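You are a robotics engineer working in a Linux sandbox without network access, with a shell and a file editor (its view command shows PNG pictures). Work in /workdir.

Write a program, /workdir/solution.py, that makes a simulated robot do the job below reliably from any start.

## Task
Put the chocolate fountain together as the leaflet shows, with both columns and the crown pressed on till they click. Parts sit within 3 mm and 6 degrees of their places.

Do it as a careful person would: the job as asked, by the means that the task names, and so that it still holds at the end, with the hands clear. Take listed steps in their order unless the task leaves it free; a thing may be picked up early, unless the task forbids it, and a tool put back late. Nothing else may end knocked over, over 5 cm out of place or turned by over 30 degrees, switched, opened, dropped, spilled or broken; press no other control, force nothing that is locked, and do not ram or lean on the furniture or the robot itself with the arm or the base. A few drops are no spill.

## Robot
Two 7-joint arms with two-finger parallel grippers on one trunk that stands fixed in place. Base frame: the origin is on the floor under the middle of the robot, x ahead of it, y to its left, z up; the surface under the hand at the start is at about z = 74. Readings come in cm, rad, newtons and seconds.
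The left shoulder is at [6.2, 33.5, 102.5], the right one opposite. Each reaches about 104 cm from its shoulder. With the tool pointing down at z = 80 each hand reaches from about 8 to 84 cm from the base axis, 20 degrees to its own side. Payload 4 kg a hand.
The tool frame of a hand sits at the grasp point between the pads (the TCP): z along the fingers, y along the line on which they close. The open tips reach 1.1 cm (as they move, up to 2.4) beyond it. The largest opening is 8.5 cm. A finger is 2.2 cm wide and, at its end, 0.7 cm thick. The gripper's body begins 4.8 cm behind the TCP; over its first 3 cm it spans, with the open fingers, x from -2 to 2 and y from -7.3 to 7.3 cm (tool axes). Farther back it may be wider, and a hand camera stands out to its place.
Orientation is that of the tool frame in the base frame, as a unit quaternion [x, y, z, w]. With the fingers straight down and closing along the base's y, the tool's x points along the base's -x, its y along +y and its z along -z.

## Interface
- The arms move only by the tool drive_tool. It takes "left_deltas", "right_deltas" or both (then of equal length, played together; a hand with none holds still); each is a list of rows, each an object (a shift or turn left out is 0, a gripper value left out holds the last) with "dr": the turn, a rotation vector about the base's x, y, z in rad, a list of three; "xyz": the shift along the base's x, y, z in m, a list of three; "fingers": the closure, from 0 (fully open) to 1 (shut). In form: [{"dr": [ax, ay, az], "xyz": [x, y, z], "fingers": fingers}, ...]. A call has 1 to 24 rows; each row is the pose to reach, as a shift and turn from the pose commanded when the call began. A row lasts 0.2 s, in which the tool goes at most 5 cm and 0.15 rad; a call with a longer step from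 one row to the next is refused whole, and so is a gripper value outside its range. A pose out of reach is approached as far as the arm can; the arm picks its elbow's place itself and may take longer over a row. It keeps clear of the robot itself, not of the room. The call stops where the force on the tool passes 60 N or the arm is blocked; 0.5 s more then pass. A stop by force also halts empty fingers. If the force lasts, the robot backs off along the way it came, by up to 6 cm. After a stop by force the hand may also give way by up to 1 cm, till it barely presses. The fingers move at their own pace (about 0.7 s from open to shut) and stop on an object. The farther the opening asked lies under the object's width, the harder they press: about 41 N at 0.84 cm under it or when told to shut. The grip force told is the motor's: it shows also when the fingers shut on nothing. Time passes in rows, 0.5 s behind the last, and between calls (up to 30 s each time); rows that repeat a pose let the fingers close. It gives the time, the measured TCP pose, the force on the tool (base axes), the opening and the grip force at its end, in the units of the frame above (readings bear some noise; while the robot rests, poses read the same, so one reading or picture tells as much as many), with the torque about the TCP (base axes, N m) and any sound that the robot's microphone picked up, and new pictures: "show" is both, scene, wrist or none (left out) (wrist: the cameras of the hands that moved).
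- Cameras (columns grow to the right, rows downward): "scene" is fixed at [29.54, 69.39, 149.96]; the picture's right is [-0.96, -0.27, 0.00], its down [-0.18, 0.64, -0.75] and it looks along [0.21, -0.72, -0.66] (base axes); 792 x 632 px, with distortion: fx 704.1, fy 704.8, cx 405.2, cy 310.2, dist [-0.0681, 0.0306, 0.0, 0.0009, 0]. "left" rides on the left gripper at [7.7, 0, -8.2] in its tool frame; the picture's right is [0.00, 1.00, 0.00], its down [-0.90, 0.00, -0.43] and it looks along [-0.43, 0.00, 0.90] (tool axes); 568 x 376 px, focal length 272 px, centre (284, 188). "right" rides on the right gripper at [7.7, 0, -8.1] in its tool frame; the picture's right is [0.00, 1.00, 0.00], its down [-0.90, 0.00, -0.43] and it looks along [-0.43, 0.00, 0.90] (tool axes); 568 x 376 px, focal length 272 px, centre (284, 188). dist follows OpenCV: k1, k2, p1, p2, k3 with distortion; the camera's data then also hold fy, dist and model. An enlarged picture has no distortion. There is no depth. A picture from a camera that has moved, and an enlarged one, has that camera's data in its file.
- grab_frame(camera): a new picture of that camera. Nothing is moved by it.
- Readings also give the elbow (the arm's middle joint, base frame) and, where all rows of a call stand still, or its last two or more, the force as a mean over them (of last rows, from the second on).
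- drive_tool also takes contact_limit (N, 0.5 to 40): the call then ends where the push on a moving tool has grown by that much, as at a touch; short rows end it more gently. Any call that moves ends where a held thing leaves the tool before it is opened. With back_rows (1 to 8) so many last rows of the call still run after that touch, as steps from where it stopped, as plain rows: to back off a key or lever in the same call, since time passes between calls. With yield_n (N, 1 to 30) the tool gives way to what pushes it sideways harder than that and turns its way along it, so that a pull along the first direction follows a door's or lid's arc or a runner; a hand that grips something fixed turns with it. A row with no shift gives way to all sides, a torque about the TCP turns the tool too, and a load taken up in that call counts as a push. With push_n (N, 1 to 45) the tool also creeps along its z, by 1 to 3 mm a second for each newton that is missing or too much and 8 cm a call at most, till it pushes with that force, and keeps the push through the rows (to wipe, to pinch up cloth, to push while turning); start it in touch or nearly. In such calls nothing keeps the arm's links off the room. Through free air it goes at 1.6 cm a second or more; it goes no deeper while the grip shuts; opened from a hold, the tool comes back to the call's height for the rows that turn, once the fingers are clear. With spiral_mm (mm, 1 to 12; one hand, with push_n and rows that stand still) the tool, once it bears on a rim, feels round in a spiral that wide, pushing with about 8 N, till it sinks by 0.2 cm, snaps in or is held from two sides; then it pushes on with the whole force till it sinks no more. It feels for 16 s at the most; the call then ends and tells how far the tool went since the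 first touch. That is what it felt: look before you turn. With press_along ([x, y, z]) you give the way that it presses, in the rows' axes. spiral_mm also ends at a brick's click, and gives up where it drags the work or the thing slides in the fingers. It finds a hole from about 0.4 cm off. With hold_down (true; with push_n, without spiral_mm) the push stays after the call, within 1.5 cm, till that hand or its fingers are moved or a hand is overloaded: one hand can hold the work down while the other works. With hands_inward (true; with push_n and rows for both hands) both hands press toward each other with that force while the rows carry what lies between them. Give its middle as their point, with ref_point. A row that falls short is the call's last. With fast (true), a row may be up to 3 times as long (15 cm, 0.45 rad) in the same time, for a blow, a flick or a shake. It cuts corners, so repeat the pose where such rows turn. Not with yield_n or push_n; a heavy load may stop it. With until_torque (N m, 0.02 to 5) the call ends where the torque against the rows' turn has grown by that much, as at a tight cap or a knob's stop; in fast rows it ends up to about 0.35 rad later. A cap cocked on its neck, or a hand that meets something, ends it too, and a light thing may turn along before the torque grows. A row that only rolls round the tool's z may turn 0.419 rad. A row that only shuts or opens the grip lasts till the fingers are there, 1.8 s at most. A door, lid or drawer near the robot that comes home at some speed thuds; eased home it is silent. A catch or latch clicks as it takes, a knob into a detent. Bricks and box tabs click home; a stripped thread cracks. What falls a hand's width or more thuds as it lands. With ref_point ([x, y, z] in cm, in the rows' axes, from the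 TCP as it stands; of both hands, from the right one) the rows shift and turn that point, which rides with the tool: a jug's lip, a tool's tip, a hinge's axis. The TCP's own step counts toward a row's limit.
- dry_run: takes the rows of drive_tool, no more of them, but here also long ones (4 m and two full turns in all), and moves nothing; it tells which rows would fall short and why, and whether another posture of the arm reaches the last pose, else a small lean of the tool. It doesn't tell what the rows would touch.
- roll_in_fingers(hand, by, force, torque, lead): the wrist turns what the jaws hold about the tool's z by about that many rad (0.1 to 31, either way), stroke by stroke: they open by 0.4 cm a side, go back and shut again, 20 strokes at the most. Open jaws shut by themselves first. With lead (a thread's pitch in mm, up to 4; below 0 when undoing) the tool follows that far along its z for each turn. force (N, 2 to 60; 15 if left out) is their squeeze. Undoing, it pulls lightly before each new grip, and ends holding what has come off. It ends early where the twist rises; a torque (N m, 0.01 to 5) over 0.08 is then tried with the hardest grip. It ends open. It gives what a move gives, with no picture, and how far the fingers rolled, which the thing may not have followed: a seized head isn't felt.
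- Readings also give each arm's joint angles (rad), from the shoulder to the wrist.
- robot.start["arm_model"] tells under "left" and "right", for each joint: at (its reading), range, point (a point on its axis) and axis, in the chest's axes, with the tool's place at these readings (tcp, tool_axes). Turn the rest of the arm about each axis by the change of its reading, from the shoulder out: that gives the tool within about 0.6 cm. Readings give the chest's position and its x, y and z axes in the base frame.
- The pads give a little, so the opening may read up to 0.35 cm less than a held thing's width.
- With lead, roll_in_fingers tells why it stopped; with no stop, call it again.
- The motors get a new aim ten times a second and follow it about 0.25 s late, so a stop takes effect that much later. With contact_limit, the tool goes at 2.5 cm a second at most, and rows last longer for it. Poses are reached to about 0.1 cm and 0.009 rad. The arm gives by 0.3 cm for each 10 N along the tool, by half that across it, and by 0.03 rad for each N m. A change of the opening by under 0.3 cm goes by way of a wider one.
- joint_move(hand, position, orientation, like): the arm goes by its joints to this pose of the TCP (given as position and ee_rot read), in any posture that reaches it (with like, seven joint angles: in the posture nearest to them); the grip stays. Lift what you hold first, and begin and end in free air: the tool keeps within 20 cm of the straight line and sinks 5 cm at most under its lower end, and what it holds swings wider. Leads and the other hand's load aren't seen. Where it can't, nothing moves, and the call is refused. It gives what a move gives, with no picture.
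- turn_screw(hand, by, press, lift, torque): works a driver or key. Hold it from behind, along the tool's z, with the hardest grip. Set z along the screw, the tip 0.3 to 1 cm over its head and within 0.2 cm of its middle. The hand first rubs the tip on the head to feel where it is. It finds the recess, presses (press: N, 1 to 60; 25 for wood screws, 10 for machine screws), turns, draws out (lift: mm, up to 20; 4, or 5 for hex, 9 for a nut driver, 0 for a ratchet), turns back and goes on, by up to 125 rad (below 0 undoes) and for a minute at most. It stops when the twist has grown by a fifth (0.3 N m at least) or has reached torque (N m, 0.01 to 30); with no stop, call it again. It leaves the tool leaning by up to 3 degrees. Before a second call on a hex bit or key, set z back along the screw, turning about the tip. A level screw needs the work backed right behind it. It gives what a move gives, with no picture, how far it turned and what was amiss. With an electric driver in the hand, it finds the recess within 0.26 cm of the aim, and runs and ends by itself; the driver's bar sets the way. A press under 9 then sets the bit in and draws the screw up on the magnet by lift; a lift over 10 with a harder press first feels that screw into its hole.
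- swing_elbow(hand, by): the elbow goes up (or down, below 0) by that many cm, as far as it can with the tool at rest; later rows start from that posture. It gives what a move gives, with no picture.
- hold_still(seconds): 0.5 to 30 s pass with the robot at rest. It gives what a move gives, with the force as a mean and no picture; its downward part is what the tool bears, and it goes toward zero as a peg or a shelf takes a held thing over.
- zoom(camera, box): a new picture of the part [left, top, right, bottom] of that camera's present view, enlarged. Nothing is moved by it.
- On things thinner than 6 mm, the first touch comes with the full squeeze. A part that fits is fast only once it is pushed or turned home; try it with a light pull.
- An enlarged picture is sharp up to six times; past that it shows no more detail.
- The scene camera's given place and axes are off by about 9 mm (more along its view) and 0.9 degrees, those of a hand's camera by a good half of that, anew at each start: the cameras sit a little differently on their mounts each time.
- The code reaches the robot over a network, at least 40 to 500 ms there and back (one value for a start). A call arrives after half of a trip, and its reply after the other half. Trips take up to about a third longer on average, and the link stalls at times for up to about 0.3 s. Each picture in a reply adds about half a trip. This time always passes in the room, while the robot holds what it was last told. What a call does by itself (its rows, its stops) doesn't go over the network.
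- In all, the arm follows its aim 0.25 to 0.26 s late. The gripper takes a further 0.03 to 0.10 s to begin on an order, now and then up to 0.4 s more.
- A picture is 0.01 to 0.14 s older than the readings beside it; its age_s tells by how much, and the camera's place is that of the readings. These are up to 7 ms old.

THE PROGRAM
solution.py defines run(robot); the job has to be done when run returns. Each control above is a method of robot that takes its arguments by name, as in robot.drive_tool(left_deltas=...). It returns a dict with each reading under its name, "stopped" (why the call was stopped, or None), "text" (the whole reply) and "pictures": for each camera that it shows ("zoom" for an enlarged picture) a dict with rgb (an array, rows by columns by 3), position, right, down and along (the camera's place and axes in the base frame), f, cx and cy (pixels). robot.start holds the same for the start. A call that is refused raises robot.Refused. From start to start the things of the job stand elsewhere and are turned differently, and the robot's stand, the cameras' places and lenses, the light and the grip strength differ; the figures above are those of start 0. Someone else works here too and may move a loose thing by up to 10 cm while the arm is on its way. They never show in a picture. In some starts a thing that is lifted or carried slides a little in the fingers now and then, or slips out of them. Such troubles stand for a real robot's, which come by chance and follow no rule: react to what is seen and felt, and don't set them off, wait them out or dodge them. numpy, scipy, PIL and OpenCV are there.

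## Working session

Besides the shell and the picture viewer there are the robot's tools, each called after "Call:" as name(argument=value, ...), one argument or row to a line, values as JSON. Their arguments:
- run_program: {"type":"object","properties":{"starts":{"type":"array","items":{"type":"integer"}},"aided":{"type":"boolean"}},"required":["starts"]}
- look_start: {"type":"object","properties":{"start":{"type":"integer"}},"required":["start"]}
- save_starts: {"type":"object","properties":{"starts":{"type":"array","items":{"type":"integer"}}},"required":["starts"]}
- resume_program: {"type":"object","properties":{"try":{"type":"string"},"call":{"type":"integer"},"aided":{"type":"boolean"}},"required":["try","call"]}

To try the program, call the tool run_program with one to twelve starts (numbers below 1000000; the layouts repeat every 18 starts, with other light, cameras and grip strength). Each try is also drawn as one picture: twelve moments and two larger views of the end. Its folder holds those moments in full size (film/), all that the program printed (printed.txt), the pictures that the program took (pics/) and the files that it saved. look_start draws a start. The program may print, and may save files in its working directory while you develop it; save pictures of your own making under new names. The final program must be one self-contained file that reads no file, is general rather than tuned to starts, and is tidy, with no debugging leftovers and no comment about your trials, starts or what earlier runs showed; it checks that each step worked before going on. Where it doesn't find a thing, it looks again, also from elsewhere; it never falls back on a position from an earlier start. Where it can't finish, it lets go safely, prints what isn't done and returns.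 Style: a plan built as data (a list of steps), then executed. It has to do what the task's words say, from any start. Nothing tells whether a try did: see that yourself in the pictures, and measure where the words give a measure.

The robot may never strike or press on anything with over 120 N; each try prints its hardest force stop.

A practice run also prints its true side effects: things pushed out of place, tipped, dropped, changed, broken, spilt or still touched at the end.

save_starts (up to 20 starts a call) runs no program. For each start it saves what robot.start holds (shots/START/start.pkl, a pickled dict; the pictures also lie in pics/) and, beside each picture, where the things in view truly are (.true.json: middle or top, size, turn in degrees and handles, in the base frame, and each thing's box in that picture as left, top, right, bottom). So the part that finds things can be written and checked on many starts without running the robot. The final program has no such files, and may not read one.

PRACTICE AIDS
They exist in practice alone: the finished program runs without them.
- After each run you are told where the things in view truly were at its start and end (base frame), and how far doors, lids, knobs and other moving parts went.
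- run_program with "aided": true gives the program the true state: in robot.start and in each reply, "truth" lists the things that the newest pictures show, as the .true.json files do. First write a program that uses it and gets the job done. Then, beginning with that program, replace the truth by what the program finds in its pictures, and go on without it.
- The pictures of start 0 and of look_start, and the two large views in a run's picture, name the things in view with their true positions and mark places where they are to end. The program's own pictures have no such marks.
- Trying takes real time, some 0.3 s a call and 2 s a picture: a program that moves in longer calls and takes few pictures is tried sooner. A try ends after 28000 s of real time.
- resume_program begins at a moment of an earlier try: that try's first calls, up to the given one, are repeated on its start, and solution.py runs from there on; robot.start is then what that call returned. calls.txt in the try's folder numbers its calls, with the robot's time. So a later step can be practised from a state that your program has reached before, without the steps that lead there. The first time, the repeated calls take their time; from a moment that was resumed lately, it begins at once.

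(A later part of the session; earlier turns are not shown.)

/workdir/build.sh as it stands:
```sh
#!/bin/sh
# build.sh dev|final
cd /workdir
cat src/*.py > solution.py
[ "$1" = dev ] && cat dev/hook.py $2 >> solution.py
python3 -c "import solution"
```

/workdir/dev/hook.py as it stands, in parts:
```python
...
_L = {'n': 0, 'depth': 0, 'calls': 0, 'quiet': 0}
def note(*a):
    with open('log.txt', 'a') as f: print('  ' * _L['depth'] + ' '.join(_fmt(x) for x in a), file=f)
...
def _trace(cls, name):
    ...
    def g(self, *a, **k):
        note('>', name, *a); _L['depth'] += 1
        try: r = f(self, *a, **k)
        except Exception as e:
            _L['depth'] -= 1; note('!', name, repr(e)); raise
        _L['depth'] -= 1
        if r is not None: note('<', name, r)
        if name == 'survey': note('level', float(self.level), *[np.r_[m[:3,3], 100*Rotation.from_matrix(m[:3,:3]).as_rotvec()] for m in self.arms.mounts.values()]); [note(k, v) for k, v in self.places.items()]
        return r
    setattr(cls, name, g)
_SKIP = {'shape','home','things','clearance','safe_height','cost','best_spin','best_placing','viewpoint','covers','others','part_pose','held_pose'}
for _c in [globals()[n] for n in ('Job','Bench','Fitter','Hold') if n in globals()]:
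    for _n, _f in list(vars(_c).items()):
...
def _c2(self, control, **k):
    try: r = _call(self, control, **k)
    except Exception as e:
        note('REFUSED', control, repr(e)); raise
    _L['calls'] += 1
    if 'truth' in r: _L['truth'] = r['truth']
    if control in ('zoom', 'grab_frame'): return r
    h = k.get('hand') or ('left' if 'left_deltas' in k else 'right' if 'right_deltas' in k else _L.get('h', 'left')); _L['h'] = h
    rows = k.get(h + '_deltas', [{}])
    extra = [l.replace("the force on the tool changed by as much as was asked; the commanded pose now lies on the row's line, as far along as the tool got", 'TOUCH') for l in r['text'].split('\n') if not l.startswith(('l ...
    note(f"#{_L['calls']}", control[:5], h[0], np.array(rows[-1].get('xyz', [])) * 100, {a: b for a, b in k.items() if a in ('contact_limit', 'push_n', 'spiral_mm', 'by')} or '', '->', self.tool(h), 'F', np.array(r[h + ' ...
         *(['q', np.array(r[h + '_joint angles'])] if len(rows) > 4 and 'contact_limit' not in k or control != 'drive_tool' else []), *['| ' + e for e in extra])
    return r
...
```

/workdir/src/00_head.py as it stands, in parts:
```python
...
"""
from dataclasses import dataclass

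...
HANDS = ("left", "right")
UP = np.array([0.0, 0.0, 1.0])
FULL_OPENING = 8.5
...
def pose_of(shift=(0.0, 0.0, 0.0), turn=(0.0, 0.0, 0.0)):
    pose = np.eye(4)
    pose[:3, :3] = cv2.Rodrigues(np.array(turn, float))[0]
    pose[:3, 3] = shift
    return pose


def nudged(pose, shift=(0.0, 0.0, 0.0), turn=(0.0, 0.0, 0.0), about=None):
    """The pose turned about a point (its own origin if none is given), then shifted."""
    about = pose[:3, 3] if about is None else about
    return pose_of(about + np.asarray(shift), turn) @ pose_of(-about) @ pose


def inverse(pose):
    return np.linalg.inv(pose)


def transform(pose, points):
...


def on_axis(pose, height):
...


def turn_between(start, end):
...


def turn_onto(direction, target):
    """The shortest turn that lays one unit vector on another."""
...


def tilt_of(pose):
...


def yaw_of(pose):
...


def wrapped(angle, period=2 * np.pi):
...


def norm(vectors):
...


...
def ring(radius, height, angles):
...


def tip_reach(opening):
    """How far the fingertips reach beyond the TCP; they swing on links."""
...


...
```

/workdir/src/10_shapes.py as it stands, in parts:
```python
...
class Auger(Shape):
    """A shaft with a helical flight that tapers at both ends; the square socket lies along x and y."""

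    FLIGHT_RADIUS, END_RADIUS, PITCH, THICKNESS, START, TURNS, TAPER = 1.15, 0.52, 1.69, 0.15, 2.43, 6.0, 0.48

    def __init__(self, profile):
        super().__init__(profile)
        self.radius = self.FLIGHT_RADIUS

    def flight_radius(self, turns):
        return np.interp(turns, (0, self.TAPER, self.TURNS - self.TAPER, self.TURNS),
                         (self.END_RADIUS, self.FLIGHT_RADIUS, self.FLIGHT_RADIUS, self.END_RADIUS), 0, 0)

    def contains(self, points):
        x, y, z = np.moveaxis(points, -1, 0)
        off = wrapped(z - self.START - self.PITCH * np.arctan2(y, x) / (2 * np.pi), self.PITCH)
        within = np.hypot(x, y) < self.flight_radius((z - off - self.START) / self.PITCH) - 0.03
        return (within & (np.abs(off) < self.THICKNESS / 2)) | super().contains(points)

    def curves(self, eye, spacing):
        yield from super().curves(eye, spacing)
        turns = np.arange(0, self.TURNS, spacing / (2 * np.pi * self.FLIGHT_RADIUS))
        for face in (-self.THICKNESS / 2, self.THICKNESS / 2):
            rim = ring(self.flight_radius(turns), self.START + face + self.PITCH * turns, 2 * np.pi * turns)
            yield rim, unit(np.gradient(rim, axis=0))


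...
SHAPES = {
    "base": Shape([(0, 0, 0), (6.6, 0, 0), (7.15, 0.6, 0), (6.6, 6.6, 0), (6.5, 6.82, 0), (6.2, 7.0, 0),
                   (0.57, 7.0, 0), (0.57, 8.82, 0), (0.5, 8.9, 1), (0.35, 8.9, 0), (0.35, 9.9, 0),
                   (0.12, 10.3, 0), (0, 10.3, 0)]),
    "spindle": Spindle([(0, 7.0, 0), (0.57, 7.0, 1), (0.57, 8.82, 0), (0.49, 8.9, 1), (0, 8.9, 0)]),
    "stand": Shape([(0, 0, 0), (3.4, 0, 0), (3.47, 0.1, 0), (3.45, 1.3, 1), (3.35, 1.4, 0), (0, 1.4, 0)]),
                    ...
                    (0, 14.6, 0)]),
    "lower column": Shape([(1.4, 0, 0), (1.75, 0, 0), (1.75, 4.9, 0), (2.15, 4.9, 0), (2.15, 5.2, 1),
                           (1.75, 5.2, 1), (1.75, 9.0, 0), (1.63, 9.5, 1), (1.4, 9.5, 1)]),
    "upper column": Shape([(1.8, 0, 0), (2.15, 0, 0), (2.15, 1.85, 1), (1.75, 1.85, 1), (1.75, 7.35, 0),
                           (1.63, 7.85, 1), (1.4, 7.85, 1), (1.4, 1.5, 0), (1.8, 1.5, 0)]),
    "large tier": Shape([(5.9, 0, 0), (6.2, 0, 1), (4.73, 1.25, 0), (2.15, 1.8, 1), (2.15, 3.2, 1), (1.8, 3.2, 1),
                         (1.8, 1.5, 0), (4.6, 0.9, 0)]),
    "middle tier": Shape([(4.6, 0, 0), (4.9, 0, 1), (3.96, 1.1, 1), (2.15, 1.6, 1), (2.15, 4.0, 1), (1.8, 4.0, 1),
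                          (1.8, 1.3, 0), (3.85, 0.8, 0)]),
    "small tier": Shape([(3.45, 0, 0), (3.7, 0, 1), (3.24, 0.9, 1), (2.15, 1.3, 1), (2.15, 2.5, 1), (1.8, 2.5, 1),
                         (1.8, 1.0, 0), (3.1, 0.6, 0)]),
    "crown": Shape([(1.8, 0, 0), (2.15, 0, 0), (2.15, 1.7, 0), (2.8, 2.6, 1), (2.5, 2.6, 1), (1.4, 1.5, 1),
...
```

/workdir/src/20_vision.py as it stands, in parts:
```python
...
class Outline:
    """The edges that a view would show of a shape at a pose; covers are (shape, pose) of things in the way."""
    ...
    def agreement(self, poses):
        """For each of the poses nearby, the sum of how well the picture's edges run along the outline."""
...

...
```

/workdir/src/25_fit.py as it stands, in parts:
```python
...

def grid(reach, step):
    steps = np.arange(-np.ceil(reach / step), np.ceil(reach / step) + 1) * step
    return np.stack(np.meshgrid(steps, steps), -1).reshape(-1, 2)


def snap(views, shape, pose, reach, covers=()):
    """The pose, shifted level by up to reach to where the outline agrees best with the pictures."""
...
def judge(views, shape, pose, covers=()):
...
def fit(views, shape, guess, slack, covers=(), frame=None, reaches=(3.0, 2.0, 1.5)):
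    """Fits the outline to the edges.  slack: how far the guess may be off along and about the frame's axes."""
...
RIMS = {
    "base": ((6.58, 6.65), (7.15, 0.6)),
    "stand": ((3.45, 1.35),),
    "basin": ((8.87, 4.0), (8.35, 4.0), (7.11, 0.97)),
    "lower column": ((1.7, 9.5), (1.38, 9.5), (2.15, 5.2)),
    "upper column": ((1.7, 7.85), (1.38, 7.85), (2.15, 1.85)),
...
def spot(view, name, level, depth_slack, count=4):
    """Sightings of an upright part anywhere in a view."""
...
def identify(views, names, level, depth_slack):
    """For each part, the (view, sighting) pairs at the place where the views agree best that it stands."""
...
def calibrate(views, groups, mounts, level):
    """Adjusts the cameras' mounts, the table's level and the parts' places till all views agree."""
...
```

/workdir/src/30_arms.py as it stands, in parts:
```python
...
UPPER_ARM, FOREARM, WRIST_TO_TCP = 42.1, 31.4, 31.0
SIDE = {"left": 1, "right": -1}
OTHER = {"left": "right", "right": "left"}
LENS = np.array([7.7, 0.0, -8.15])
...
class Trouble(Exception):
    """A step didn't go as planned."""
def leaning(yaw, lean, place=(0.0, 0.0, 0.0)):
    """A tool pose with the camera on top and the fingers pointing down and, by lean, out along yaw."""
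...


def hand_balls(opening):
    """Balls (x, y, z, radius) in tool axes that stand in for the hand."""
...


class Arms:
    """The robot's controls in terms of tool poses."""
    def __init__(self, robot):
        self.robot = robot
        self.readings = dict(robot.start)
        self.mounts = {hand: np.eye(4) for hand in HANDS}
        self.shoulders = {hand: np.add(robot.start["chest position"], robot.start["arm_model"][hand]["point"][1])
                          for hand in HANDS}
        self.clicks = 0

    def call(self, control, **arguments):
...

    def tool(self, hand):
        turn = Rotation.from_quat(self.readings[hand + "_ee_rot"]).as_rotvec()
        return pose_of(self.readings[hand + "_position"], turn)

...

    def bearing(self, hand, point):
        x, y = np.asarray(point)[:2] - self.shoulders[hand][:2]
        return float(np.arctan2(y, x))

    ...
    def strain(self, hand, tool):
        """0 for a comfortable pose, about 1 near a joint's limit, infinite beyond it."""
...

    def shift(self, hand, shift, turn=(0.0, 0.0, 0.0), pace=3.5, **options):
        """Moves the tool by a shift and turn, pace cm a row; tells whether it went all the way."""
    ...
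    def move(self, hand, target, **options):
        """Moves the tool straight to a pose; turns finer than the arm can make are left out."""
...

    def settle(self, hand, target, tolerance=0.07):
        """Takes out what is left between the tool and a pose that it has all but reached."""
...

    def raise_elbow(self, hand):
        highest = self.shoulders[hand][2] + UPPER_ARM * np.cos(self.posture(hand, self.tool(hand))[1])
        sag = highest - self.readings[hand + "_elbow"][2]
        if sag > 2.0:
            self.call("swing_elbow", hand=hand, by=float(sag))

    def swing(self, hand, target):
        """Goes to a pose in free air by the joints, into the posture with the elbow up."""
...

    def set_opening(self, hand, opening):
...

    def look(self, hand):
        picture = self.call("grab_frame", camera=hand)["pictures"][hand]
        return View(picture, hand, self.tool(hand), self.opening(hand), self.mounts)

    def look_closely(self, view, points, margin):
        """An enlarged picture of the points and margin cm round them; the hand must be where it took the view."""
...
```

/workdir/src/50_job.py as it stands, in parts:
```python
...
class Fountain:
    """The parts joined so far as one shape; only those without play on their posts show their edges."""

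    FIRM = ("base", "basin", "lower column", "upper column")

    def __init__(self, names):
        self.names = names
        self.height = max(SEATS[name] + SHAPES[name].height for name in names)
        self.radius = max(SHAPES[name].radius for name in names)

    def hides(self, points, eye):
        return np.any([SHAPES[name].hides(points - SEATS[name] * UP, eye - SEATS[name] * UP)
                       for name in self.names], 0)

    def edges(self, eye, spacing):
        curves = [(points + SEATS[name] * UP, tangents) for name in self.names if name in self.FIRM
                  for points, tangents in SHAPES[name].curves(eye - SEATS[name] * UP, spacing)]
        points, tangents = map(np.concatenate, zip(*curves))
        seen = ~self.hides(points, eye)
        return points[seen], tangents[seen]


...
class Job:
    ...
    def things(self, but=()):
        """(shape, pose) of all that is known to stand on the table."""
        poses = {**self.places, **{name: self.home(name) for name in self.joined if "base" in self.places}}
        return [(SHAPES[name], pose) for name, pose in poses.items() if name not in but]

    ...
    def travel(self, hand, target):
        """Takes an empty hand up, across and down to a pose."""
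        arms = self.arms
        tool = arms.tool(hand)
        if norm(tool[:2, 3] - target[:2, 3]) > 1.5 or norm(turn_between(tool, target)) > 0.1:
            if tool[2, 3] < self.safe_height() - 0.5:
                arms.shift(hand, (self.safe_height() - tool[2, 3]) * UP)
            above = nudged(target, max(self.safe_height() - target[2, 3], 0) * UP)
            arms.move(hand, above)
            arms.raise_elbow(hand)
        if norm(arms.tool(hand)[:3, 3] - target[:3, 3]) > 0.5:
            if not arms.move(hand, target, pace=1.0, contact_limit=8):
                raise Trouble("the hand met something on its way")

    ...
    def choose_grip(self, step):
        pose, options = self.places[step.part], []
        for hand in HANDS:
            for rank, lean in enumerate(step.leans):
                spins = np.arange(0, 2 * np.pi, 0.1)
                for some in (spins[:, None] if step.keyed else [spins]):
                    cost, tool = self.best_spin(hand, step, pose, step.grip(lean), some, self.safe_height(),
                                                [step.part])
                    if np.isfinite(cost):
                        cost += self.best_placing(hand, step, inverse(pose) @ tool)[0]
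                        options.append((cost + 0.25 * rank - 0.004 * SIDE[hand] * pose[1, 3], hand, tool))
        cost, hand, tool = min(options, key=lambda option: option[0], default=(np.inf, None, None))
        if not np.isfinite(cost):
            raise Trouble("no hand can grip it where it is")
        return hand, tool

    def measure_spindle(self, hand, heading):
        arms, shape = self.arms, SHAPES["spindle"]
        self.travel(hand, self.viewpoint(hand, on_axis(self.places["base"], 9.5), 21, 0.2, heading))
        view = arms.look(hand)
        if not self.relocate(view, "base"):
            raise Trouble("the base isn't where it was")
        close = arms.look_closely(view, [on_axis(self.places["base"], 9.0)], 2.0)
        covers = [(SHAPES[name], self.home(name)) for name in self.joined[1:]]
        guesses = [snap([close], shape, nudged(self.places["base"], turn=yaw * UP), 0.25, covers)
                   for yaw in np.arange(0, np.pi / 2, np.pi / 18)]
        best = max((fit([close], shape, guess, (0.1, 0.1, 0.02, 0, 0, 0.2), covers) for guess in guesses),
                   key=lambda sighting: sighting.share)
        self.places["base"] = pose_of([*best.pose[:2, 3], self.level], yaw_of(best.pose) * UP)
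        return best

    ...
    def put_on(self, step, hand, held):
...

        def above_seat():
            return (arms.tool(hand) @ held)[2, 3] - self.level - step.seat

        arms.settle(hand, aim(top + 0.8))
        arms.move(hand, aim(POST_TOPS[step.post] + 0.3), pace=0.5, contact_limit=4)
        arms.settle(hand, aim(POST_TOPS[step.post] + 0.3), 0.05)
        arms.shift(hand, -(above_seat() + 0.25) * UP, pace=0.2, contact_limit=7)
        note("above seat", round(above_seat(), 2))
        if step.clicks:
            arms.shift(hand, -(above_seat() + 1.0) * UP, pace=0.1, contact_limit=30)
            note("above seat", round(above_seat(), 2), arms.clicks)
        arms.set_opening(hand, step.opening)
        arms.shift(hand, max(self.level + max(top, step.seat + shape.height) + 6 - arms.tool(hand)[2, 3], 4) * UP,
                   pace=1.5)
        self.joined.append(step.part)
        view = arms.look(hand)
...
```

```bash
cd /workdir && python3 - <<'EOF'
import re
p='src/10_shapes.py'; s=open(p).read()
s=s.replace("0.15, 2.43, 6.0","0.15, 2.45, 6.0").replace("(1.8, 1.5, 0), (4.6, 0.9, 0)","(1.8, 1.4, 0), (4.6, 0.9, 0)").replace("(1.8, 1.3, 0), (3.85","(1.8, 1.2, 0), (3.85").replace("(1.8, 1.0, 0), (3.1,","(1.8, 0.9, 0), (3.1,")
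open(p,'w').write(s)
p='src/30_arms.py'; s=open(p).read()
a=s.index("        self.clicks = 0\n"); b=s.index("    def tool(self, hand):")
s=s[:a]+'''        self.loads = {}
        self.clicks = self.pops = 0

    def call(self, control, **arguments):
        """Runs a control; keeps count of the joints heard to click and to pop, and watches what the hands hold."""
        try:
            reply = getattr(self.robot, control)(**arguments)
        except self.robot.Refused as refusal:
            raise Trouble(f"the robot refused a call: {refusal}") from refusal
        self.readings.update(reply)
        for line in reply["text"].splitlines():
            if line.startswith("heard"):
                self.clicks += line.count("snap") + line.count("click")
                self.pops += line.count("pop")
        for hand, width in list(self.loads.items()):
            if self.opening(hand) < width - 0.55 or "left the tool" in reply["text"]:
                del self.loads[hand]
                raise Trouble("it slipped out of the fingers")
        return reply

'''+s[b:]
s=s.replace('''    def bearing(self''','''    def force(self, hand):
        return np.array(self.readings[hand + "_ft_force"])

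    def bearing(self''')
s=s.replace('''    def raise_elbow(''','''    def reached(self, hand, target):
        tool = self.tool(hand)
        return norm((target - tool)[:3, 3]) < 1.0 and norm(turn_between(tool, target)) < 0.06

    def raise_elbow(''')
s=s.replace('''    def look(self, hand):''','''    def grip(self, hand, width):
        self.set_opening(hand, 0.0)
        if abs(self.opening(hand) - width) > 0.45:
            raise Trouble("the fingers didn't close on it")
        self.loads[hand] = self.opening(hand)

    def ease_grip(self, hand, force):
        """Holds on with no more than about this force."""
        opening = self.loads[hand] - 0.1 - force / GRIP_STIFFNESS
        for _ in range(4):
            self.set_opening(hand, opening)
            excess = self.readings[hand + "_gripper_force"] - force
            if abs(excess) < 0.2 * force:
                break
            opening += excess / GRIP_STIFFNESS

    def release(self, hand, opening):
        self.loads.pop(hand, None)
        self.set_opening(hand, opening)

    def press(self, hand, direction, depth, force):
        """Creeps on till a click is heard, by no more than depth and force; tells whether one was."""
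        clicks = self.clicks
        row = {"xyz": (CREEP * direction / 100).tolist()}
        for _ in range(int(depth / CREEP)):
            self.call("drive_tool", **{hand + "_deltas": [row] * 4})
            if self.clicks > clicks or -self.force(hand) @ direction > force:
                break
        return self.clicks > clicks

    def look(self, hand):''')
s=s.replace('''SIDE = {''','''GRIP_STIFFNESS = 42.0
CREEP = 0.11
SIDE = {''')
open(p,'w').write(s)
EOF
cat > src/40_plan.py <<'EOF'
# ---------------------------------------------------------------- the plan

@dataclass(frozen=True)
class Step:
    """One picture of the leaflet: a part is threaded on the post of an earlier one."""
    part: str
    post: str
    seat: float           # height of the part's foot over the table once it is home
    mouth: float          # height of its bore's lower end over its foot
    width: float          # its width where it is gripped
    tips: float           # height of the fingers' lowest corner over its foot
    leans: tuple          # the leans of the hand that suit it, best first
    click_grip: float = 0  # for a part that clicks: the light grip (N) with which it is pressed on
    keyed: bool = False   # it fits only in quarter turns

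    def grip(self, lean):
        """The tool's pose in the part's frame."""
        height = self.tips + PAD_DEPTH * np.cos(lean) + 1.1 * np.sin(lean)
        return leaning(0.0, lean, height * UP) @ inverse(self.pads)

    @property
    def pads(self):
        """Where the pads bear on the part, in the tool's frame."""
        return pose_of((tip_reach(self.width) - PAD_DEPTH) * UP)

    @property
    def opening(self):
        return min(self.width + 2.6, FULL_OPENING)


@dataclass(frozen=True)
class Push:
    """A push with the fingertips on a part, which sends the joint under it home again if that has popped."""
    part: str
    tip: tuple            # where the fingertips' middle touches it: (ahead of its axis, over its foot)
    opening: float
    lean: float
    slant: float          # of the push, from the vertical
    force: float

    @property
    def tool(self):
        """The tool's pose in the part's frame."""
        return leaning(0.0, self.lean, (self.tip[0], 0, self.tip[1])) @ pose_of(-tip_reach(self.opening) * UP)


PAD_DEPTH = 1.0
PAST_AUGER = (0.6, 0.75, 0.52, 0.9)
PLAN = [
    Step("basin", post="spindle", seat=7.0, mouth=0.0, width=2.7, tips=0.58, leans=(0.6, 0.7, 0.4)),
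    Step("auger", post="spindle", seat=8.9, mouth=0.0, width=0.9, tips=12.75, leans=(0.25, 0.35), keyed=True),
    Step("lower column", post="basin", seat=7.4, mouth=0.0, width=3.5, tips=6.7, leans=PAST_AUGER, click_grip=14),
    Step("large tier", post="lower column", seat=11.2, mouth=1.4, width=4.3, tips=1.95, leans=PAST_AUGER),
    Step("upper column", post="lower column", seat=15.35, mouth=0.0, width=3.5, tips=5.0, leans=PAST_AUGER,
         click_grip=8),
    Step("middle tier", post="upper column", seat=16.0, mouth=1.2, width=4.3, tips=2.0, leans=PAST_AUGER),
    Step("small tier", post="upper column", seat=19.1, mouth=0.9, width=4.3, tips=1.42, leans=PAST_AUGER),
    Step("crown", post="upper column", seat=22.0, mouth=0.0, width=5.6, tips=1.1, leans=PAST_AUGER, click_grip=16),
]
MENDING = [
    Push("crown", tip=(0.95, 3.15), opening=4.7, lean=0.5, slant=0.0, force=5.5),
    Push("small tier", tip=(0.95, 1.5), opening=6.2, lean=0.5, slant=0.0, force=5.5),
    Push("large tier", tip=(-5.45, 0.65), opening=0.0, lean=0.72, slant=0.72, force=9.0),
]
SEATS = {"base": 0.0, "spindle": 0.0, **{step.part: step.seat for step in PLAN}}
POST_TOPS = {"spindle": 10.3, "basin": 8.8, "lower column": 16.9, "upper column": 23.2}
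STAND_HEIGHT = 1.4


EOF
cat > src/50_bench.py <<'EOF'
# ---------------------------------------------------------------- the table

LEVEL_SLACK = (0.3, 0.3, 0.02, 0, 0, 0)
SEEN = 0.5


class Fountain:
    """The parts joined so far as one shape; only those without play on their posts show their edges."""

    FIRM = ("base", "basin", "lower column", "upper column")

    def __init__(self, names):
        self.names = names
        self.height = max(SEATS[name] + SHAPES[name].height for name in names)
        self.radius = max(SHAPES[name].radius for name in names)

    def hides(self, points, eye):
        return np.any([SHAPES[name].hides(points - SEATS[name] * UP, eye - SEATS[name] * UP)
                       for name in self.names], 0)

    def edges(self, eye, spacing):
        curves = [(points + SEATS[name] * UP, tangents) for name in self.names if name in self.FIRM
                  for points, tangents in SHAPES[name].curves(eye - SEATS[name] * UP, spacing)]
        points, tangents = map(np.concatenate, zip(*curves))
        seen = ~self.hides(points, eye)
        return points[seen], tangents[seen]


class Table:
    """Keeps track of what stands where, and takes the hands about over it."""

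    def __init__(self, arms):
        self.arms = arms
        self.level = 74.0
        self.places = {}
        self.joined = ["base"]

    def shape(self, name):
        return Fountain(self.joined) if name == "base" else SHAPES[name]

    def home(self, name):
        return nudged(self.places["base"], SEATS[name] * UP)

    def things(self, but=()):
        """(shape, pose) of all that is known to stand on the table."""
        poses = {**self.places, **{name: self.home(name) for name in self.joined if "base" in self.places}}
        return [(SHAPES[name], pose) for name, pose in poses.items() if name not in but]

    def mounted(self, but=None):
        """(shape, pose) of the parts on the base."""
        return [(SHAPES[name], self.home(name)) for name in self.joined[1:] if name != but]

    def clearance(self, tool, opening, but=()):
        balls = hand_balls(opening)
        centres = transform(tool, balls[:, :3])
        gaps = [(centres[:, 2] - self.level - balls[:, 3])[balls[:, 2] < -1].min()]
        for shape, pose in self.things(but):
            local = transform(inverse(pose), centres) - shape.height / 2 * UP
            outside = np.c_[norm(local[:, :2]) - shape.radius, np.abs(local[:, 2]) - shape.height / 2]
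            gaps.append((norm(np.maximum(outside, 0)) - balls[:, 3]).min())
        return min(gaps)

    # ---- getting about

    def safe_height(self):
        return self.level + max(Fountain(self.joined).height, 17.0) + 6.0

    def cost(self, hand, tool, opening, height, but):
        """How awkward it is to come down from a height to a pose; infinite if it can't be done."""
        arms = self.arms
        cost = max(arms.strain(hand, tool), arms.strain(hand, nudged(tool, max(height - tool[2, 3], 3) * UP)))
        if np.isfinite(cost):
            gap = self.clearance(tool, opening, but)
            across = max(-SIDE[hand] * tool[1, 3], 0)
            cost += np.inf if gap < 0.3 or across > 36 else max(2.5 - gap, 0) ** 2 / 2 + (across / 20) ** 2
            cost += 0.3 * wrapped(yaw_of(tool) - 0.7 * arms.bearing(hand, tool[:3, 3])) ** 2
        return cost

    def best_spin(self, hand, pose, grip, opening, height, but, spins=np.arange(0, 2 * np.pi, 0.1)):
        """The cost and tool pose of the best way round a part's axis, for a tool pose given in its frame."""
        tools = [pose @ pose_of(turn=spin * UP) @ grip for spin in spins]
        return min(((self.cost(hand, tool, opening, height, but), tool) for tool in tools), key=lambda pair: pair[0])

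    def cross(self, hand, target, pace=3.5):
        """Moves a hand to a pose through the free air over the things."""
        arms = self.arms
        arms.move(hand, target, pace=pace)
        arms.raise_elbow(hand)
        if not arms.reached(hand, target):
            arms.move(hand, target, pace=pace)
        if not arms.reached(hand, target):
            arms.swing(hand, target)

    def travel(self, hand, target):
        """Takes an empty hand up, across and down to a pose."""
        arms = self.arms
        tool = arms.tool(hand)
        if norm(tool[:2, 3] - target[:2, 3]) > 1.5 or norm(turn_between(tool, target)) > 0.1:
            if tool[2, 3] < self.safe_height() - 0.5:
                arms.shift(hand, (self.safe_height() - tool[2, 3]) * UP, pace=2.0)
            self.cross(hand, nudged(target, max(self.safe_height() - target[2, 3], 0) * UP))
        if norm(arms.tool(hand)[:3, 3] - target[:3, 3]) > 0.5:
            if not arms.move(hand, target, pace=1.0, contact_limit=6):
                raise Trouble("the hand met something on its way")

    def park(self, hand):
        rest = leaning(0.5 * SIDE[hand], 0.6, (50, 60 * SIDE[hand], self.level + 42))
        if norm(self.arms.tool(hand)[:3, 3] - rest[:3, 3]) > 3:
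            self.travel(hand, rest)

    # ---- looking

    def look_at(self, hand, target, distance, slant, yaw):
        """A view of the target from slant off the vertical, or as near to that as the arm can get."""
        natural = self.arms.bearing(hand, target)
        for ease in np.linspace(0, 1, 11):
            heading, tip = yaw + ease * (natural - yaw), slant + ease ** 2 * (0.15 - slant)
            tool = leaning(heading, tip + 0.35)
            lens = target + (distance + 8 * ease) * ring(-np.sin(tip), np.cos(tip), heading)
            tool[:3, 3] = lens - tool[:3, :3] @ LENS
            if self.arms.strain(hand, tool) < 0.8 and self.clearance(tool, self.arms.opening(hand)) > 1.5:
                break
        self.park(OTHER[hand])
        self.travel(hand, tool)
        return self.arms.look(hand)

    def views_round(self, hand, target, distance):
        for yaw, slant in ((0.5, 0.2), (-0.1, -0.15), (-0.3, 0.6), (-1.1, 0.25)):
            yield self.look_at(hand, target, distance, slant, yaw * SIDE[hand])

    def survey(self):
        """Finds the parts and, from seeing them from several sides, how the cameras sit on the hands."""
        arms, views = self.arms, []
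        for hand in HANDS:
            arms.shift(hand, max(self.level + 34 - arms.tool(hand)[2, 3], 0) * UP)
            arms.swing(hand, leaning(0.0, 0.6, (58, 32 * SIDE[hand], self.level + 38)))
            views.append(arms.look(hand))
        for hand in HANDS:
            self.travel(hand, leaning(0.0, 0.35, (42, 17 * SIDE[hand], self.level + 40)))
            views.append(arms.look(hand))
        spots = [group[0][1].pose[:2, 3] for group in identify(views, RIMS, self.level, 1.0).values()]
        if not spots:
            raise Trouble("no part of the fountain is to be seen")
        middle = np.array([*np.median(spots, 0), self.level])
        for hand in HANDS:
            views += self.views_round(hand, middle + (0, 14 * SIDE[hand], 0), 40)
        places, self.level = calibrate(views, identify(views, RIMS, self.level, 1.0), arms.mounts, self.level)
        self.places = {name: pose for name, pose in places.items()
                       if sum(judge([view], SHAPES[name], pose).share > SEEN for view in views) >= 2}
        if "stand" in self.places:
            self.put("stand", self.places["stand"])

    def put(self, name, pose):
        """Notes where on the table a thing stands; the auger goes with its stand."""
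        if name == "stand" and "auger" not in self.joined:
            self.places["auger"] = nudged(pose, STAND_HEIGHT * UP)
        self.places[name] = pose

    def confirm(self, view, name, covers=()):
        """Measures a thing again where it was last seen; tells whether it is still there."""
        shape, known = self.shape(name), self.places[name]
        sighting = fit([view], shape, snap([view], shape, known, 0.6, covers), LEVEL_SLACK, covers)
        note("confirm", name, sighting)
        if sighting.share >= SEEN:
            self.put(name, nudged(known, [*(sighting.pose - known)[:2, 3], 0]))
        return sighting.share >= SEEN

    def discover(self, view, name, reach=np.inf):
        """Looks all over a view for an upright thing, up to reach from its last place; tells whether it is there."""
        telltale = "basin" if name == "base" and "basin" in self.joined else name
        level = self.level + (SEATS[telltale] if name == "base" else 0)
        own = self.joined if name == "base" else (name, "auger")
        last = self.places.get(name, np.eye(4))
        for sighting in sorted(spot(view, telltale, level, 0.02), key=lambda sighting: -sighting.evidence):
            place = sighting.pose[:2, 3]
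            note("discover", name, sighting)
            if (sighting.share > SEEN + 0.05 and norm(place - last[:2, 3]) < reach
                    and all(norm(place - pose[:2, 3]) > 3 for _, pose in self.things(but=own))):
                self.put(name, pose_of([*place, self.level], yaw_of(last) * UP))
                return True
        return False

    def review(self, view):
        """Follows the things that should show in a view, in case somebody has moved one."""
        for name in [name for name in self.places if name in RIMS]:
            covers = self.things(but=self.joined if name == "base" else (name,))
            outline = Outline(view, self.shape(name), self.places[name], covers)
            if len(outline.points) > 0.6 * outline.whole and not self.confirm(view, name, covers):
                self.discover(view, name, reach=13)

    def search(self, name):
        """Looks for an upright thing round its last place, then all over the table."""
        last = [self.places[name][:2, 3]] if name in self.places else []
        for x, y in last + [(50, 0), (55, 30), (55, -30)]:
            for view in self.views_round("left" if y >= 0 else "right", np.array([x, y, self.level]), 38):
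                if self.discover(view, name):
                    return
        raise Trouble(f"the {name} isn't to be seen upright on the table")

    def inspect(self, name, look):
        """Calls look for a view of a thing till it shows where it was expected, and gives that view."""
        for _ in range(5):
            if name not in self.places:
                self.search(name)
            expected = self.places[name]
            view = look()
            if not (self.confirm(view, name) or self.discover(view, name, reach=13)):
                self.search(name)
            elif norm((self.places[name] - expected)[:2, 3]) < 0.5:
                return view
        raise Trouble(f"the {name} doesn't stay where it is seen")

    def measure_spindle(self, hand):
        """Finds the base's axis, and how its square drive is turned."""
        def look():
            target = on_axis(self.places["base"], 9.5)
            return self.look_at(hand, target, 21, 0.2, 0.7 * self.arms.bearing(hand, target))

        shape, view = SHAPES["spindle"], self.inspect("base", look)
        close, covers = self.arms.look_closely(view, [on_axis(self.places["base"], 9.0)], 2.0), self.mounted()
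        guesses = [snap([close], shape, nudged(self.places["base"], turn=yaw * UP), 0.25, covers)
                   for yaw in np.arange(0, np.pi / 2, np.pi / 18)]
        best = best_of(fit([close], shape, guess, (0.1, 0.1, 0.02, 0, 0, 0.2), covers) for guess in guesses)
        note("spindle", best)
        if best.share < 0.3:
            raise Trouble("the spindle isn't to be seen")
        self.put("base", pose_of([*best.pose[:2, 3], self.level], yaw_of(best.pose) * UP))

    def measure_auger(self, hand):
        """Finds how the auger is turned on its peg."""
        def look():
            target = on_axis(self.places["stand"], 9.0)
            return self.look_at(hand, target, 29, 0.55, 0.7 * self.arms.bearing(hand, target))

        shape, view = SHAPES["auger"], self.inspect("stand", look)
        pose = self.places["auger"]
        close = self.arms.look_closely(view, [on_axis(pose, 0), on_axis(pose, shape.height)], 1.0)
        guesses = [snap([close], shape, nudged(pose, turn=yaw * UP), 0.2) for yaw in np.arange(0, 2 * np.pi, 0.3)]
        guesses.sort(key=lambda guess: -judge([close], shape, guess).share)
        best = best_of(fit([close], shape, guess, (0.1, 0.1, 0.02, 0.005, 0.005, 0.3)) for guess in guesses[:4])
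        note("auger", best)
        if best.share < SEEN:
            raise Trouble("the auger isn't on its peg")
        self.put("auger", best.pose)


EOF
rm src/50_job.py
cat > src/60_job.py <<'EOF'
# ---------------------------------------------------------------- one step

class Fitting:
    """One attempt at a step of the plan."""

    def __init__(self, table, step):
        self.table, self.arms, self.step, self.shape = table, table.arms, step, SHAPES[step.part]
        self.hand = None      # the hand that does it
        self.held = None      # the part's pose in the tool's frame
        self.origin = None    # where the part was picked up

    def run(self):
        self.approach()
        self.pick_up()
        self.carry()
        self.thread()
        if self.step.click_grip:
            self.click()
        self.let_go()
        self.check()

    def pose(self):
        return self.arms.tool(self.hand) @ self.held

    def above_seat(self):
        return self.pose()[2, 3] - self.table.level - self.step.seat

    def carrying_height(self):
        """The height at which the part's foot passes over everything."""
        return max(on_axis(pose, shape.height)[2] for shape, pose in self.table.things(but=[self.step.part])) + 2.5

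    def best_placing(self, hand, grip):
        step, table = self.step, self.table
        return table.best_spin(hand, table.home(step.part), grip, step.opening, self.carrying_height() + grip[2, 3],
                               [step.part, *table.joined], np.arange(0, 2 * np.pi, np.pi / 2 if step.keyed else 0.1))

    def choose_grip(self):
        """Picks the hand, and gives the tool's pose in the part's frame."""
        step, table = self.step, self.table
        pose, spins, options = table.places[step.part], np.arange(0, 2 * np.pi, 0.1), []
        for hand in HANDS:
            for rank, lean in enumerate(step.leans):
                for some in (spins[:, None] if step.keyed else [spins]):
                    cost, tool = table.best_spin(hand, pose, step.grip(lean), step.opening, table.safe_height(),
                                                 [step.part], some)
                    if np.isfinite(cost):
                        grip = inverse(pose) @ tool
                        options.append((cost + self.best_placing(hand, grip)[0] + 0.25 * rank, hand, grip))
        cost, hand, grip = min(options, key=lambda option: option[0], default=(np.inf, None, None))
        note("cost", float(cost), hand)
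        if not np.isfinite(cost):
            raise Trouble("no hand can grip it where it is")
        self.hand = hand
        return grip

    def hover(self):
        """Takes the open hand to just over the part, with a look at its neighbours on the way."""
        table, arms = self.table, self.arms
        self.held = inverse(self.choose_grip())
        tool = table.places[self.step.part] @ inverse(self.held)
        table.park(OTHER[self.hand])
        table.travel(self.hand, nudged(tool, max(table.safe_height() - tool[2, 3], 7) * UP))
        if not self.step.keyed:
            expected = dict(table.places)
            view = arms.look(self.hand)
            table.review(view)
            if any(norm((table.places[name] - pose)[:2, 3]) > 1 for name, pose in expected.items()):
                raise Trouble("things have been moved")
        arms.set_opening(self.hand, self.step.opening)
        table.travel(self.hand, nudged(tool, 7 * UP))
        return arms.look(self.hand)

    def approach(self):
        """Finds the part and brings the open fingers round it."""
        table, step = self.table, self.step
        for name in ("base", "stand" if step.keyed else step.part):
            if name not in table.places:
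                table.search(name)
        if step.post == "spindle":
            self.choose_grip()
            table.measure_spindle(self.hand)
        if step.keyed:
            table.measure_auger(self.hand)
            self.hover()
        else:
            table.inspect(step.part, self.hover)
        pose = table.places[step.part]
        table.travel(self.hand, nudged(pose @ inverse(self.held), 0.3 * UP))
        self.arms.settle(self.hand, pose @ inverse(self.held))
        sighting = fit([self.arms.look(self.hand)], self.shape, pose, LEVEL_SLACK)
        note("between", sighting, (sighting.pose - pose)[:3, 3])
        if sighting.share < 0.3:
            raise Trouble("it isn't between the fingers")

    def pick_up(self):
        self.arms.grip(self.hand, self.step.width)
        self.origin = self.table.places.pop(self.step.part)
        self.held = inverse(self.arms.tool(self.hand)) @ self.origin
        self.arms.shift(self.hand, 2.5 * UP, pace=0.4)
        self.look_in_hand()

    def look_in_hand(self):
        """Measures the part in the fingers, where it may have slid or swung; gives the wide and the close view."""
        step, shape, view = self.step, self.shape, self.arms.look(self.hand)
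        pose, pads = view.tool @ self.held, view.tool @ step.pads
        ends = [on_axis(pose, step.mouth), on_axis(pose, min(shape.height, step.tips + 2))]
        close = self.arms.look_closely(view, ends, step.width / 2 + 0.8)
        views, slack = [close if step.keyed else view], (0.2, 0.05, 0.2, 0.005, 0.05, 0.005)
        sighting = fit(views, shape, snap(views, shape, pose, 0.15), slack, frame=pads)
        if sighting.share < 0.65:
            slides = [pads @ pose_of((x, 0, z), (0, swing, 0)) @ inverse(pads) @ pose
                      for x, z in grid(1.4, 0.1) for swing in np.arange(-0.36, 0.37, 0.02)]
            scores = Outline(view, shape, pose, gap=5.0).agreement(np.array(slides))
            sighting = best_of([sighting] + [fit(views, shape, fit([view], shape, slides[index], slack, frame=pads).pose,
                                                 slack, frame=pads) for index in np.argsort(-scores)[:4]])
        note("in hand", sighting, "moved", (inverse(pads) @ sighting.pose @ inverse(pose) @ pads)[:3, 3], np.degrees(turn_between(pose, sighting.pose) @ pads[:3, :3]))
        if sighting.share < 0.4:
            raise Trouble("it isn't to be seen in the fingers")
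        self.held = inverse(view.tool) @ sighting.pose
        return view, close

    def look_at_post(self, view):
        """Measures the fountain's axis on the post itself; tells whether that showed well enough."""
        table, post = self.table, self.step.post
        shape, covers = SHAPES[post], [(self.shape, view.tool @ self.held)] + table.mounted(but=post)
        sighting = fit([view], shape, snap([view], shape, table.home(post), 0.15, covers), LEVEL_SLACK, covers)
        note("post", sighting)
        seen = sighting.share > 0.4 and sighting.matched > 40
        if seen:
            table.put("base", nudged(table.places["base"], [*(sighting.pose - table.home(post))[:2, 3], 0]))
        return seen

    def lift_over(self, tool):
        """Takes the part up and across till it is over where this tool pose would hold it."""
        height = self.carrying_height()
        self.arms.shift(self.hand, max(height - self.pose()[2, 3], 0) * UP, pace=1.5)
        self.table.cross(self.hand, nudged(tool, (height - (tool @ self.held)[2, 3]) * UP), pace=2.0)

    def carry(self):
        """Brings the part to just over the fountain's top, stopping short first for a look past it."""
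        table, step = self.table, self.step
        cost, seated = self.best_placing(self.hand, inverse(self.held))
        if not np.isfinite(cost):
            raise Trouble("the hand can't bring it to the base as it holds it")
        if "basin" in table.joined:
            self.lift_over(nudged(seated, ring(-self.shape.radius - 1.5, 0.0, yaw_of(seated))))
            view, _ = self.look_in_hand()
            if not table.confirm(view, "base", [(self.shape, self.pose())]):
                del table.places["base"]
                raise Trouble("the base isn't where it was")
            self.look_at_post(self.arms.look_closely(view, [on_axis(table.places["base"], POST_TOPS[step.post])], 2.5))
            self.arms.shift(self.hand, [*(table.places["base"] - self.pose())[:2, 3], 0], pace=2.0)
        else:
            self.lift_over(seated)
        self.lower(Fountain(table.joined).height + 0.8)

    def aim(self, height, offset=(0, 0, 0)):
        """The tool's pose that has the part's mouth on the fountain's axis, at a height over the table."""
        goal = on_axis(self.table.places["base"], height) + offset
        return nudged(self.arms.tool(self.hand), goal - on_axis(self.pose(), self.step.mouth))

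    def mouth_height(self):
        return on_axis(self.pose(), self.step.mouth)[2] - self.table.level

    def lower(self, height, offset=(0, 0, 0)):
        """Takes the part's mouth down the axis to a height; tells whether nothing was in the way."""
        return self.arms.move(self.hand, self.aim(height, offset), pace=0.5, contact_limit=4)

    def line_up(self):
        """Sets the part upright and measures it and the post; tells whether the post showed."""
        for _ in range(3):
            view, close = self.look_in_hand()
            pose = view.tool @ self.held
            if tilt_of(pose) < 0.012:
                break
            upright = nudged(view.tool, turn=turn_onto(pose[:3, 2], UP), about=on_axis(pose, self.step.mouth))
            self.arms.move(self.hand, upright, contact_limit=6)
        return self.look_at_post(close)

    def thread(self):
        """Slides the part down its post to the seat, or to the catch; where it snags, it tries again beside."""
        arms, step = self.arms, self.step
        short = 0.2 if step.click_grip else 0.0
        for offset in [np.zeros(3)] * 2 + list(ring(0.17, 0.0, np.arange(6) * 2 * np.pi / 6)):
            if not self.line_up() and "basin" not in self.table.joined:
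                raise Trouble("the spindle doesn't show through the basin's hole")
            entry = POST_TOPS[step.post] + 0.3
            free = True
            if self.mouth_height() > entry:
                arms.settle(self.hand, self.aim(self.mouth_height(), offset))
                free = self.lower(entry, offset)
                if free:
                    arms.settle(self.hand, self.aim(entry, offset), 0.05)
            if free:
                arms.shift(self.hand, (short - self.above_seat()) * UP, pace=0.25, contact_limit=5)
            if self.above_seat() > short + 0.2:
                self.look_in_hand()
            note("above seat", float(self.above_seat()), free)
            if self.above_seat() <= short + 0.2:
                return
            arms.shift(self.hand, (1.0 + max(entry - self.mouth_height(), 0)) * UP, pace=0.4)
        raise Trouble("it doesn't slide down to its seat")

    def click(self):
        """Presses the part on in a light grip, so that the pads give and the jolt spares the joints under it."""
        for firmness in (1.0, 1.6, 2.5):
            clicks = self.arms.clicks
            self.arms.ease_grip(self.hand, firmness * self.step.click_grip)
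            if self.arms.clicks > clicks or self.arms.press(self.hand, -UP, 0.9, 8 * firmness):
                return
        raise Trouble("it didn't click")

    def let_go(self):
        self.arms.release(self.hand, self.step.opening)
        top = max(self.carrying_height(), on_axis(self.pose(), self.shape.height)[2] + 2.5)
        self.arms.shift(self.hand, max(top + 3.5 - self.arms.tool(self.hand)[2, 3], 4) * UP, pace=1.5)

    def check(self):
        """Makes sure that the part has stayed on its seat."""
        table, view = self.table, self.arms.look(self.hand)
        home = table.home(self.step.part)
        home = nudged(home, turn=(yaw_of(self.pose()) - yaw_of(home)) * UP)
        sighting = fit([view], self.shape, home, (0.2, 0.2, 0.1, 0.03, 0.03, 0), table.mounted())
        note("after", sighting, (sighting.pose - home)[:3, 3])
        if sighting.share < 0.3 or norm((sighting.pose - home)[:3, 3]) > 0.7 or tilt_of(sighting.pose) > 0.1:
            raise Trouble("it doesn't sit on its seat")
        table.joined.append(self.step.part)
        table.confirm(view, "base")

    def give_up(self):
        """Puts a part that is still held back where it came from, and frees the hand."""
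        arms = self.arms
        if self.hand in arms.loads:
            with suppress(Trouble):
                tool = self.origin @ inverse(self.held)
                self.lift_over(tool)
                if arms.move(self.hand, nudged(tool, 2 * UP), pace=1.0, contact_limit=4):
                    arms.settle(self.hand, nudged(tool, 2 * UP))
                    arms.shift(self.hand, -2.2 * UP, pace=0.25, contact_limit=4)
        if self.origin is not None:
            self.table.places[self.step.part] = pose_of([*self.pose()[:2, 3], self.table.level])
        if self.hand:
            arms.release(self.hand, self.step.opening)


# ---------------------------------------------------------------- the job

ATTEMPTS = 6


def carry_out(table, step):
    for attempt in range(1, ATTEMPTS + 1):
        fitting = Fitting(table, step)
        try:
            return fitting.run()
        except Trouble as trouble:
            print(f"{step.part}: {trouble}")
            fitting.give_up()
            if attempt == ATTEMPTS:
                raise


def push_home(table, push):
    arms = table.arms
    options = {hand: table.best_spin(hand, table.home(push.part), push.tool, push.opening, table.safe_height(),
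                                     table.joined) for hand in HANDS}
    hand = min(HANDS, key=lambda hand: options[hand][0])
    tool = options[hand][1]
    direction = ring(np.sin(push.slant), -np.cos(push.slant), yaw_of(tool))
    table.park(OTHER[hand])
    arms.set_opening(hand, push.opening)
    table.travel(hand, nudged(tool, -6 * direction))
    arms.settle(hand, nudged(tool, -6 * direction))
    if arms.move(hand, nudged(tool, -0.4 * direction), pace=0.4, contact_limit=3):
        arms.press(hand, direction, 1.4, push.force)
    arms.move(hand, nudged(tool, -6 * direction), pace=1.0)


def mend(table):
    """Pushes the joints home again, from the top down, if one was heard to pop."""
    arms = table.arms
    joints = sum(bool(step.click_grip) for step in PLAN if step.part in table.joined)
    pushes = [push for push in MENDING if push.part in table.joined]
    for _ in range(3):
        if arms.clicks - arms.pops < joints:
            for push in pushes:
                push_home(table, push)
    note("joints", joints, arms.clicks, arms.pops)
    if pushes and arms.clicks - arms.pops < joints:
        raise Trouble("a joint has popped and doesn't click again")
    arms.pops = max(arms.pops, arms.clicks - joints)


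def run(robot):
    table = Table(Arms(robot))
    try:
        table.survey()
        for step in PLAN:
            carry_out(table, step)
            mend(table)
        print("The fountain is together.")
    except Trouble as trouble:
        missing = [step.part for step in PLAN if step.part not in table.joined]
        print(f"Not done: {trouble}. Not put on: {', '.join(missing) or 'nothing'}.")
    for hand in sorted(HANDS, key=lambda hand: table.arms.tool(hand)[2, 3]):
        with suppress(Trouble):
            table.park(hand)
EOF
python3 - <<'EOF'
p='/workdir/src/00_head.py'; s=open(p).read()
s=s.replace("from dataclasses","from contextlib import suppress\nfrom dataclasses"); open(p,'w').write(s)
p='/workdir/src/25_fit.py'; s=open(p).read()
s=s.replace("def grid(reach","def best_of(sightings):\n    return max(sightings, key=lambda sighting: sighting.share)\n\n\ndef grid(reach"); open(p,'w').write(s)
p='/workdir/dev/hook.py'; s=open(p).read()
s=s.replace("('Job','Bench','Fitter','Hold')","('Table','Fitting')").replace("'part_pose','held_pose'}","'mounted','put','confirm','discover','pose','above_seat','carrying_height','aim','mouth_height','cross','travel','park','views_round','lower','look_in_hand','look_at_post','choose_grip','lift_over'}")
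s=s.replace("note('>', name, *a);","note('>', name, *[x for x in a if not callable(x)], *([self.step.part] if name == 'run' else []));")
s=s.replace("    if control in ('zoom', 'grab_frame'): return r","    if control in ('zoom', 'grab_frame'):\n        note(f\"#{_L['calls']}\", control[:4], f\"v{_L['n']+1}\", *[l for l in r['text'].split('\\n') if 'heard' in l]); return r")
s=s.replace("'w', r[h + '_grip_width'],","'w', r[h + '_grip_width'], 'g', round(r[h + '_gripper_force']),")
open(p,'w').write(s)
EOF
cat > dev/sum.sh <<'EOF'
#!/bin/sh
# sum.sh NNN : events of each try of a run
for d in /workdir/runs/$1_*; do echo "== $(basename $d)"; grep -E "heard|left the tool|REFUSED|^! |> run|stopped" $d/log.txt | sed -E 's/ q \[[^]]*\]//; s/^ *//; s/the commanded pose.*//; s/drive (.) \[[^]]*\] (\{[^}]*\})? ->/\1/; s/y-?[0-9.]+t[0-9.]+ / /; s/stopped in row ([0-9]+) \([a-z ]*\):/r\1/' | awk '/^> run/{printf "%s ", substr($3,1,3); next} /heard: snap$/{printf "(snap%s) ", $1; next} {print ""; print "   " substr($0,1,170)}'; echo; done
EOF
chmod +x dev/sum.sh; ./build.sh dev
```

```text
(no output)
```

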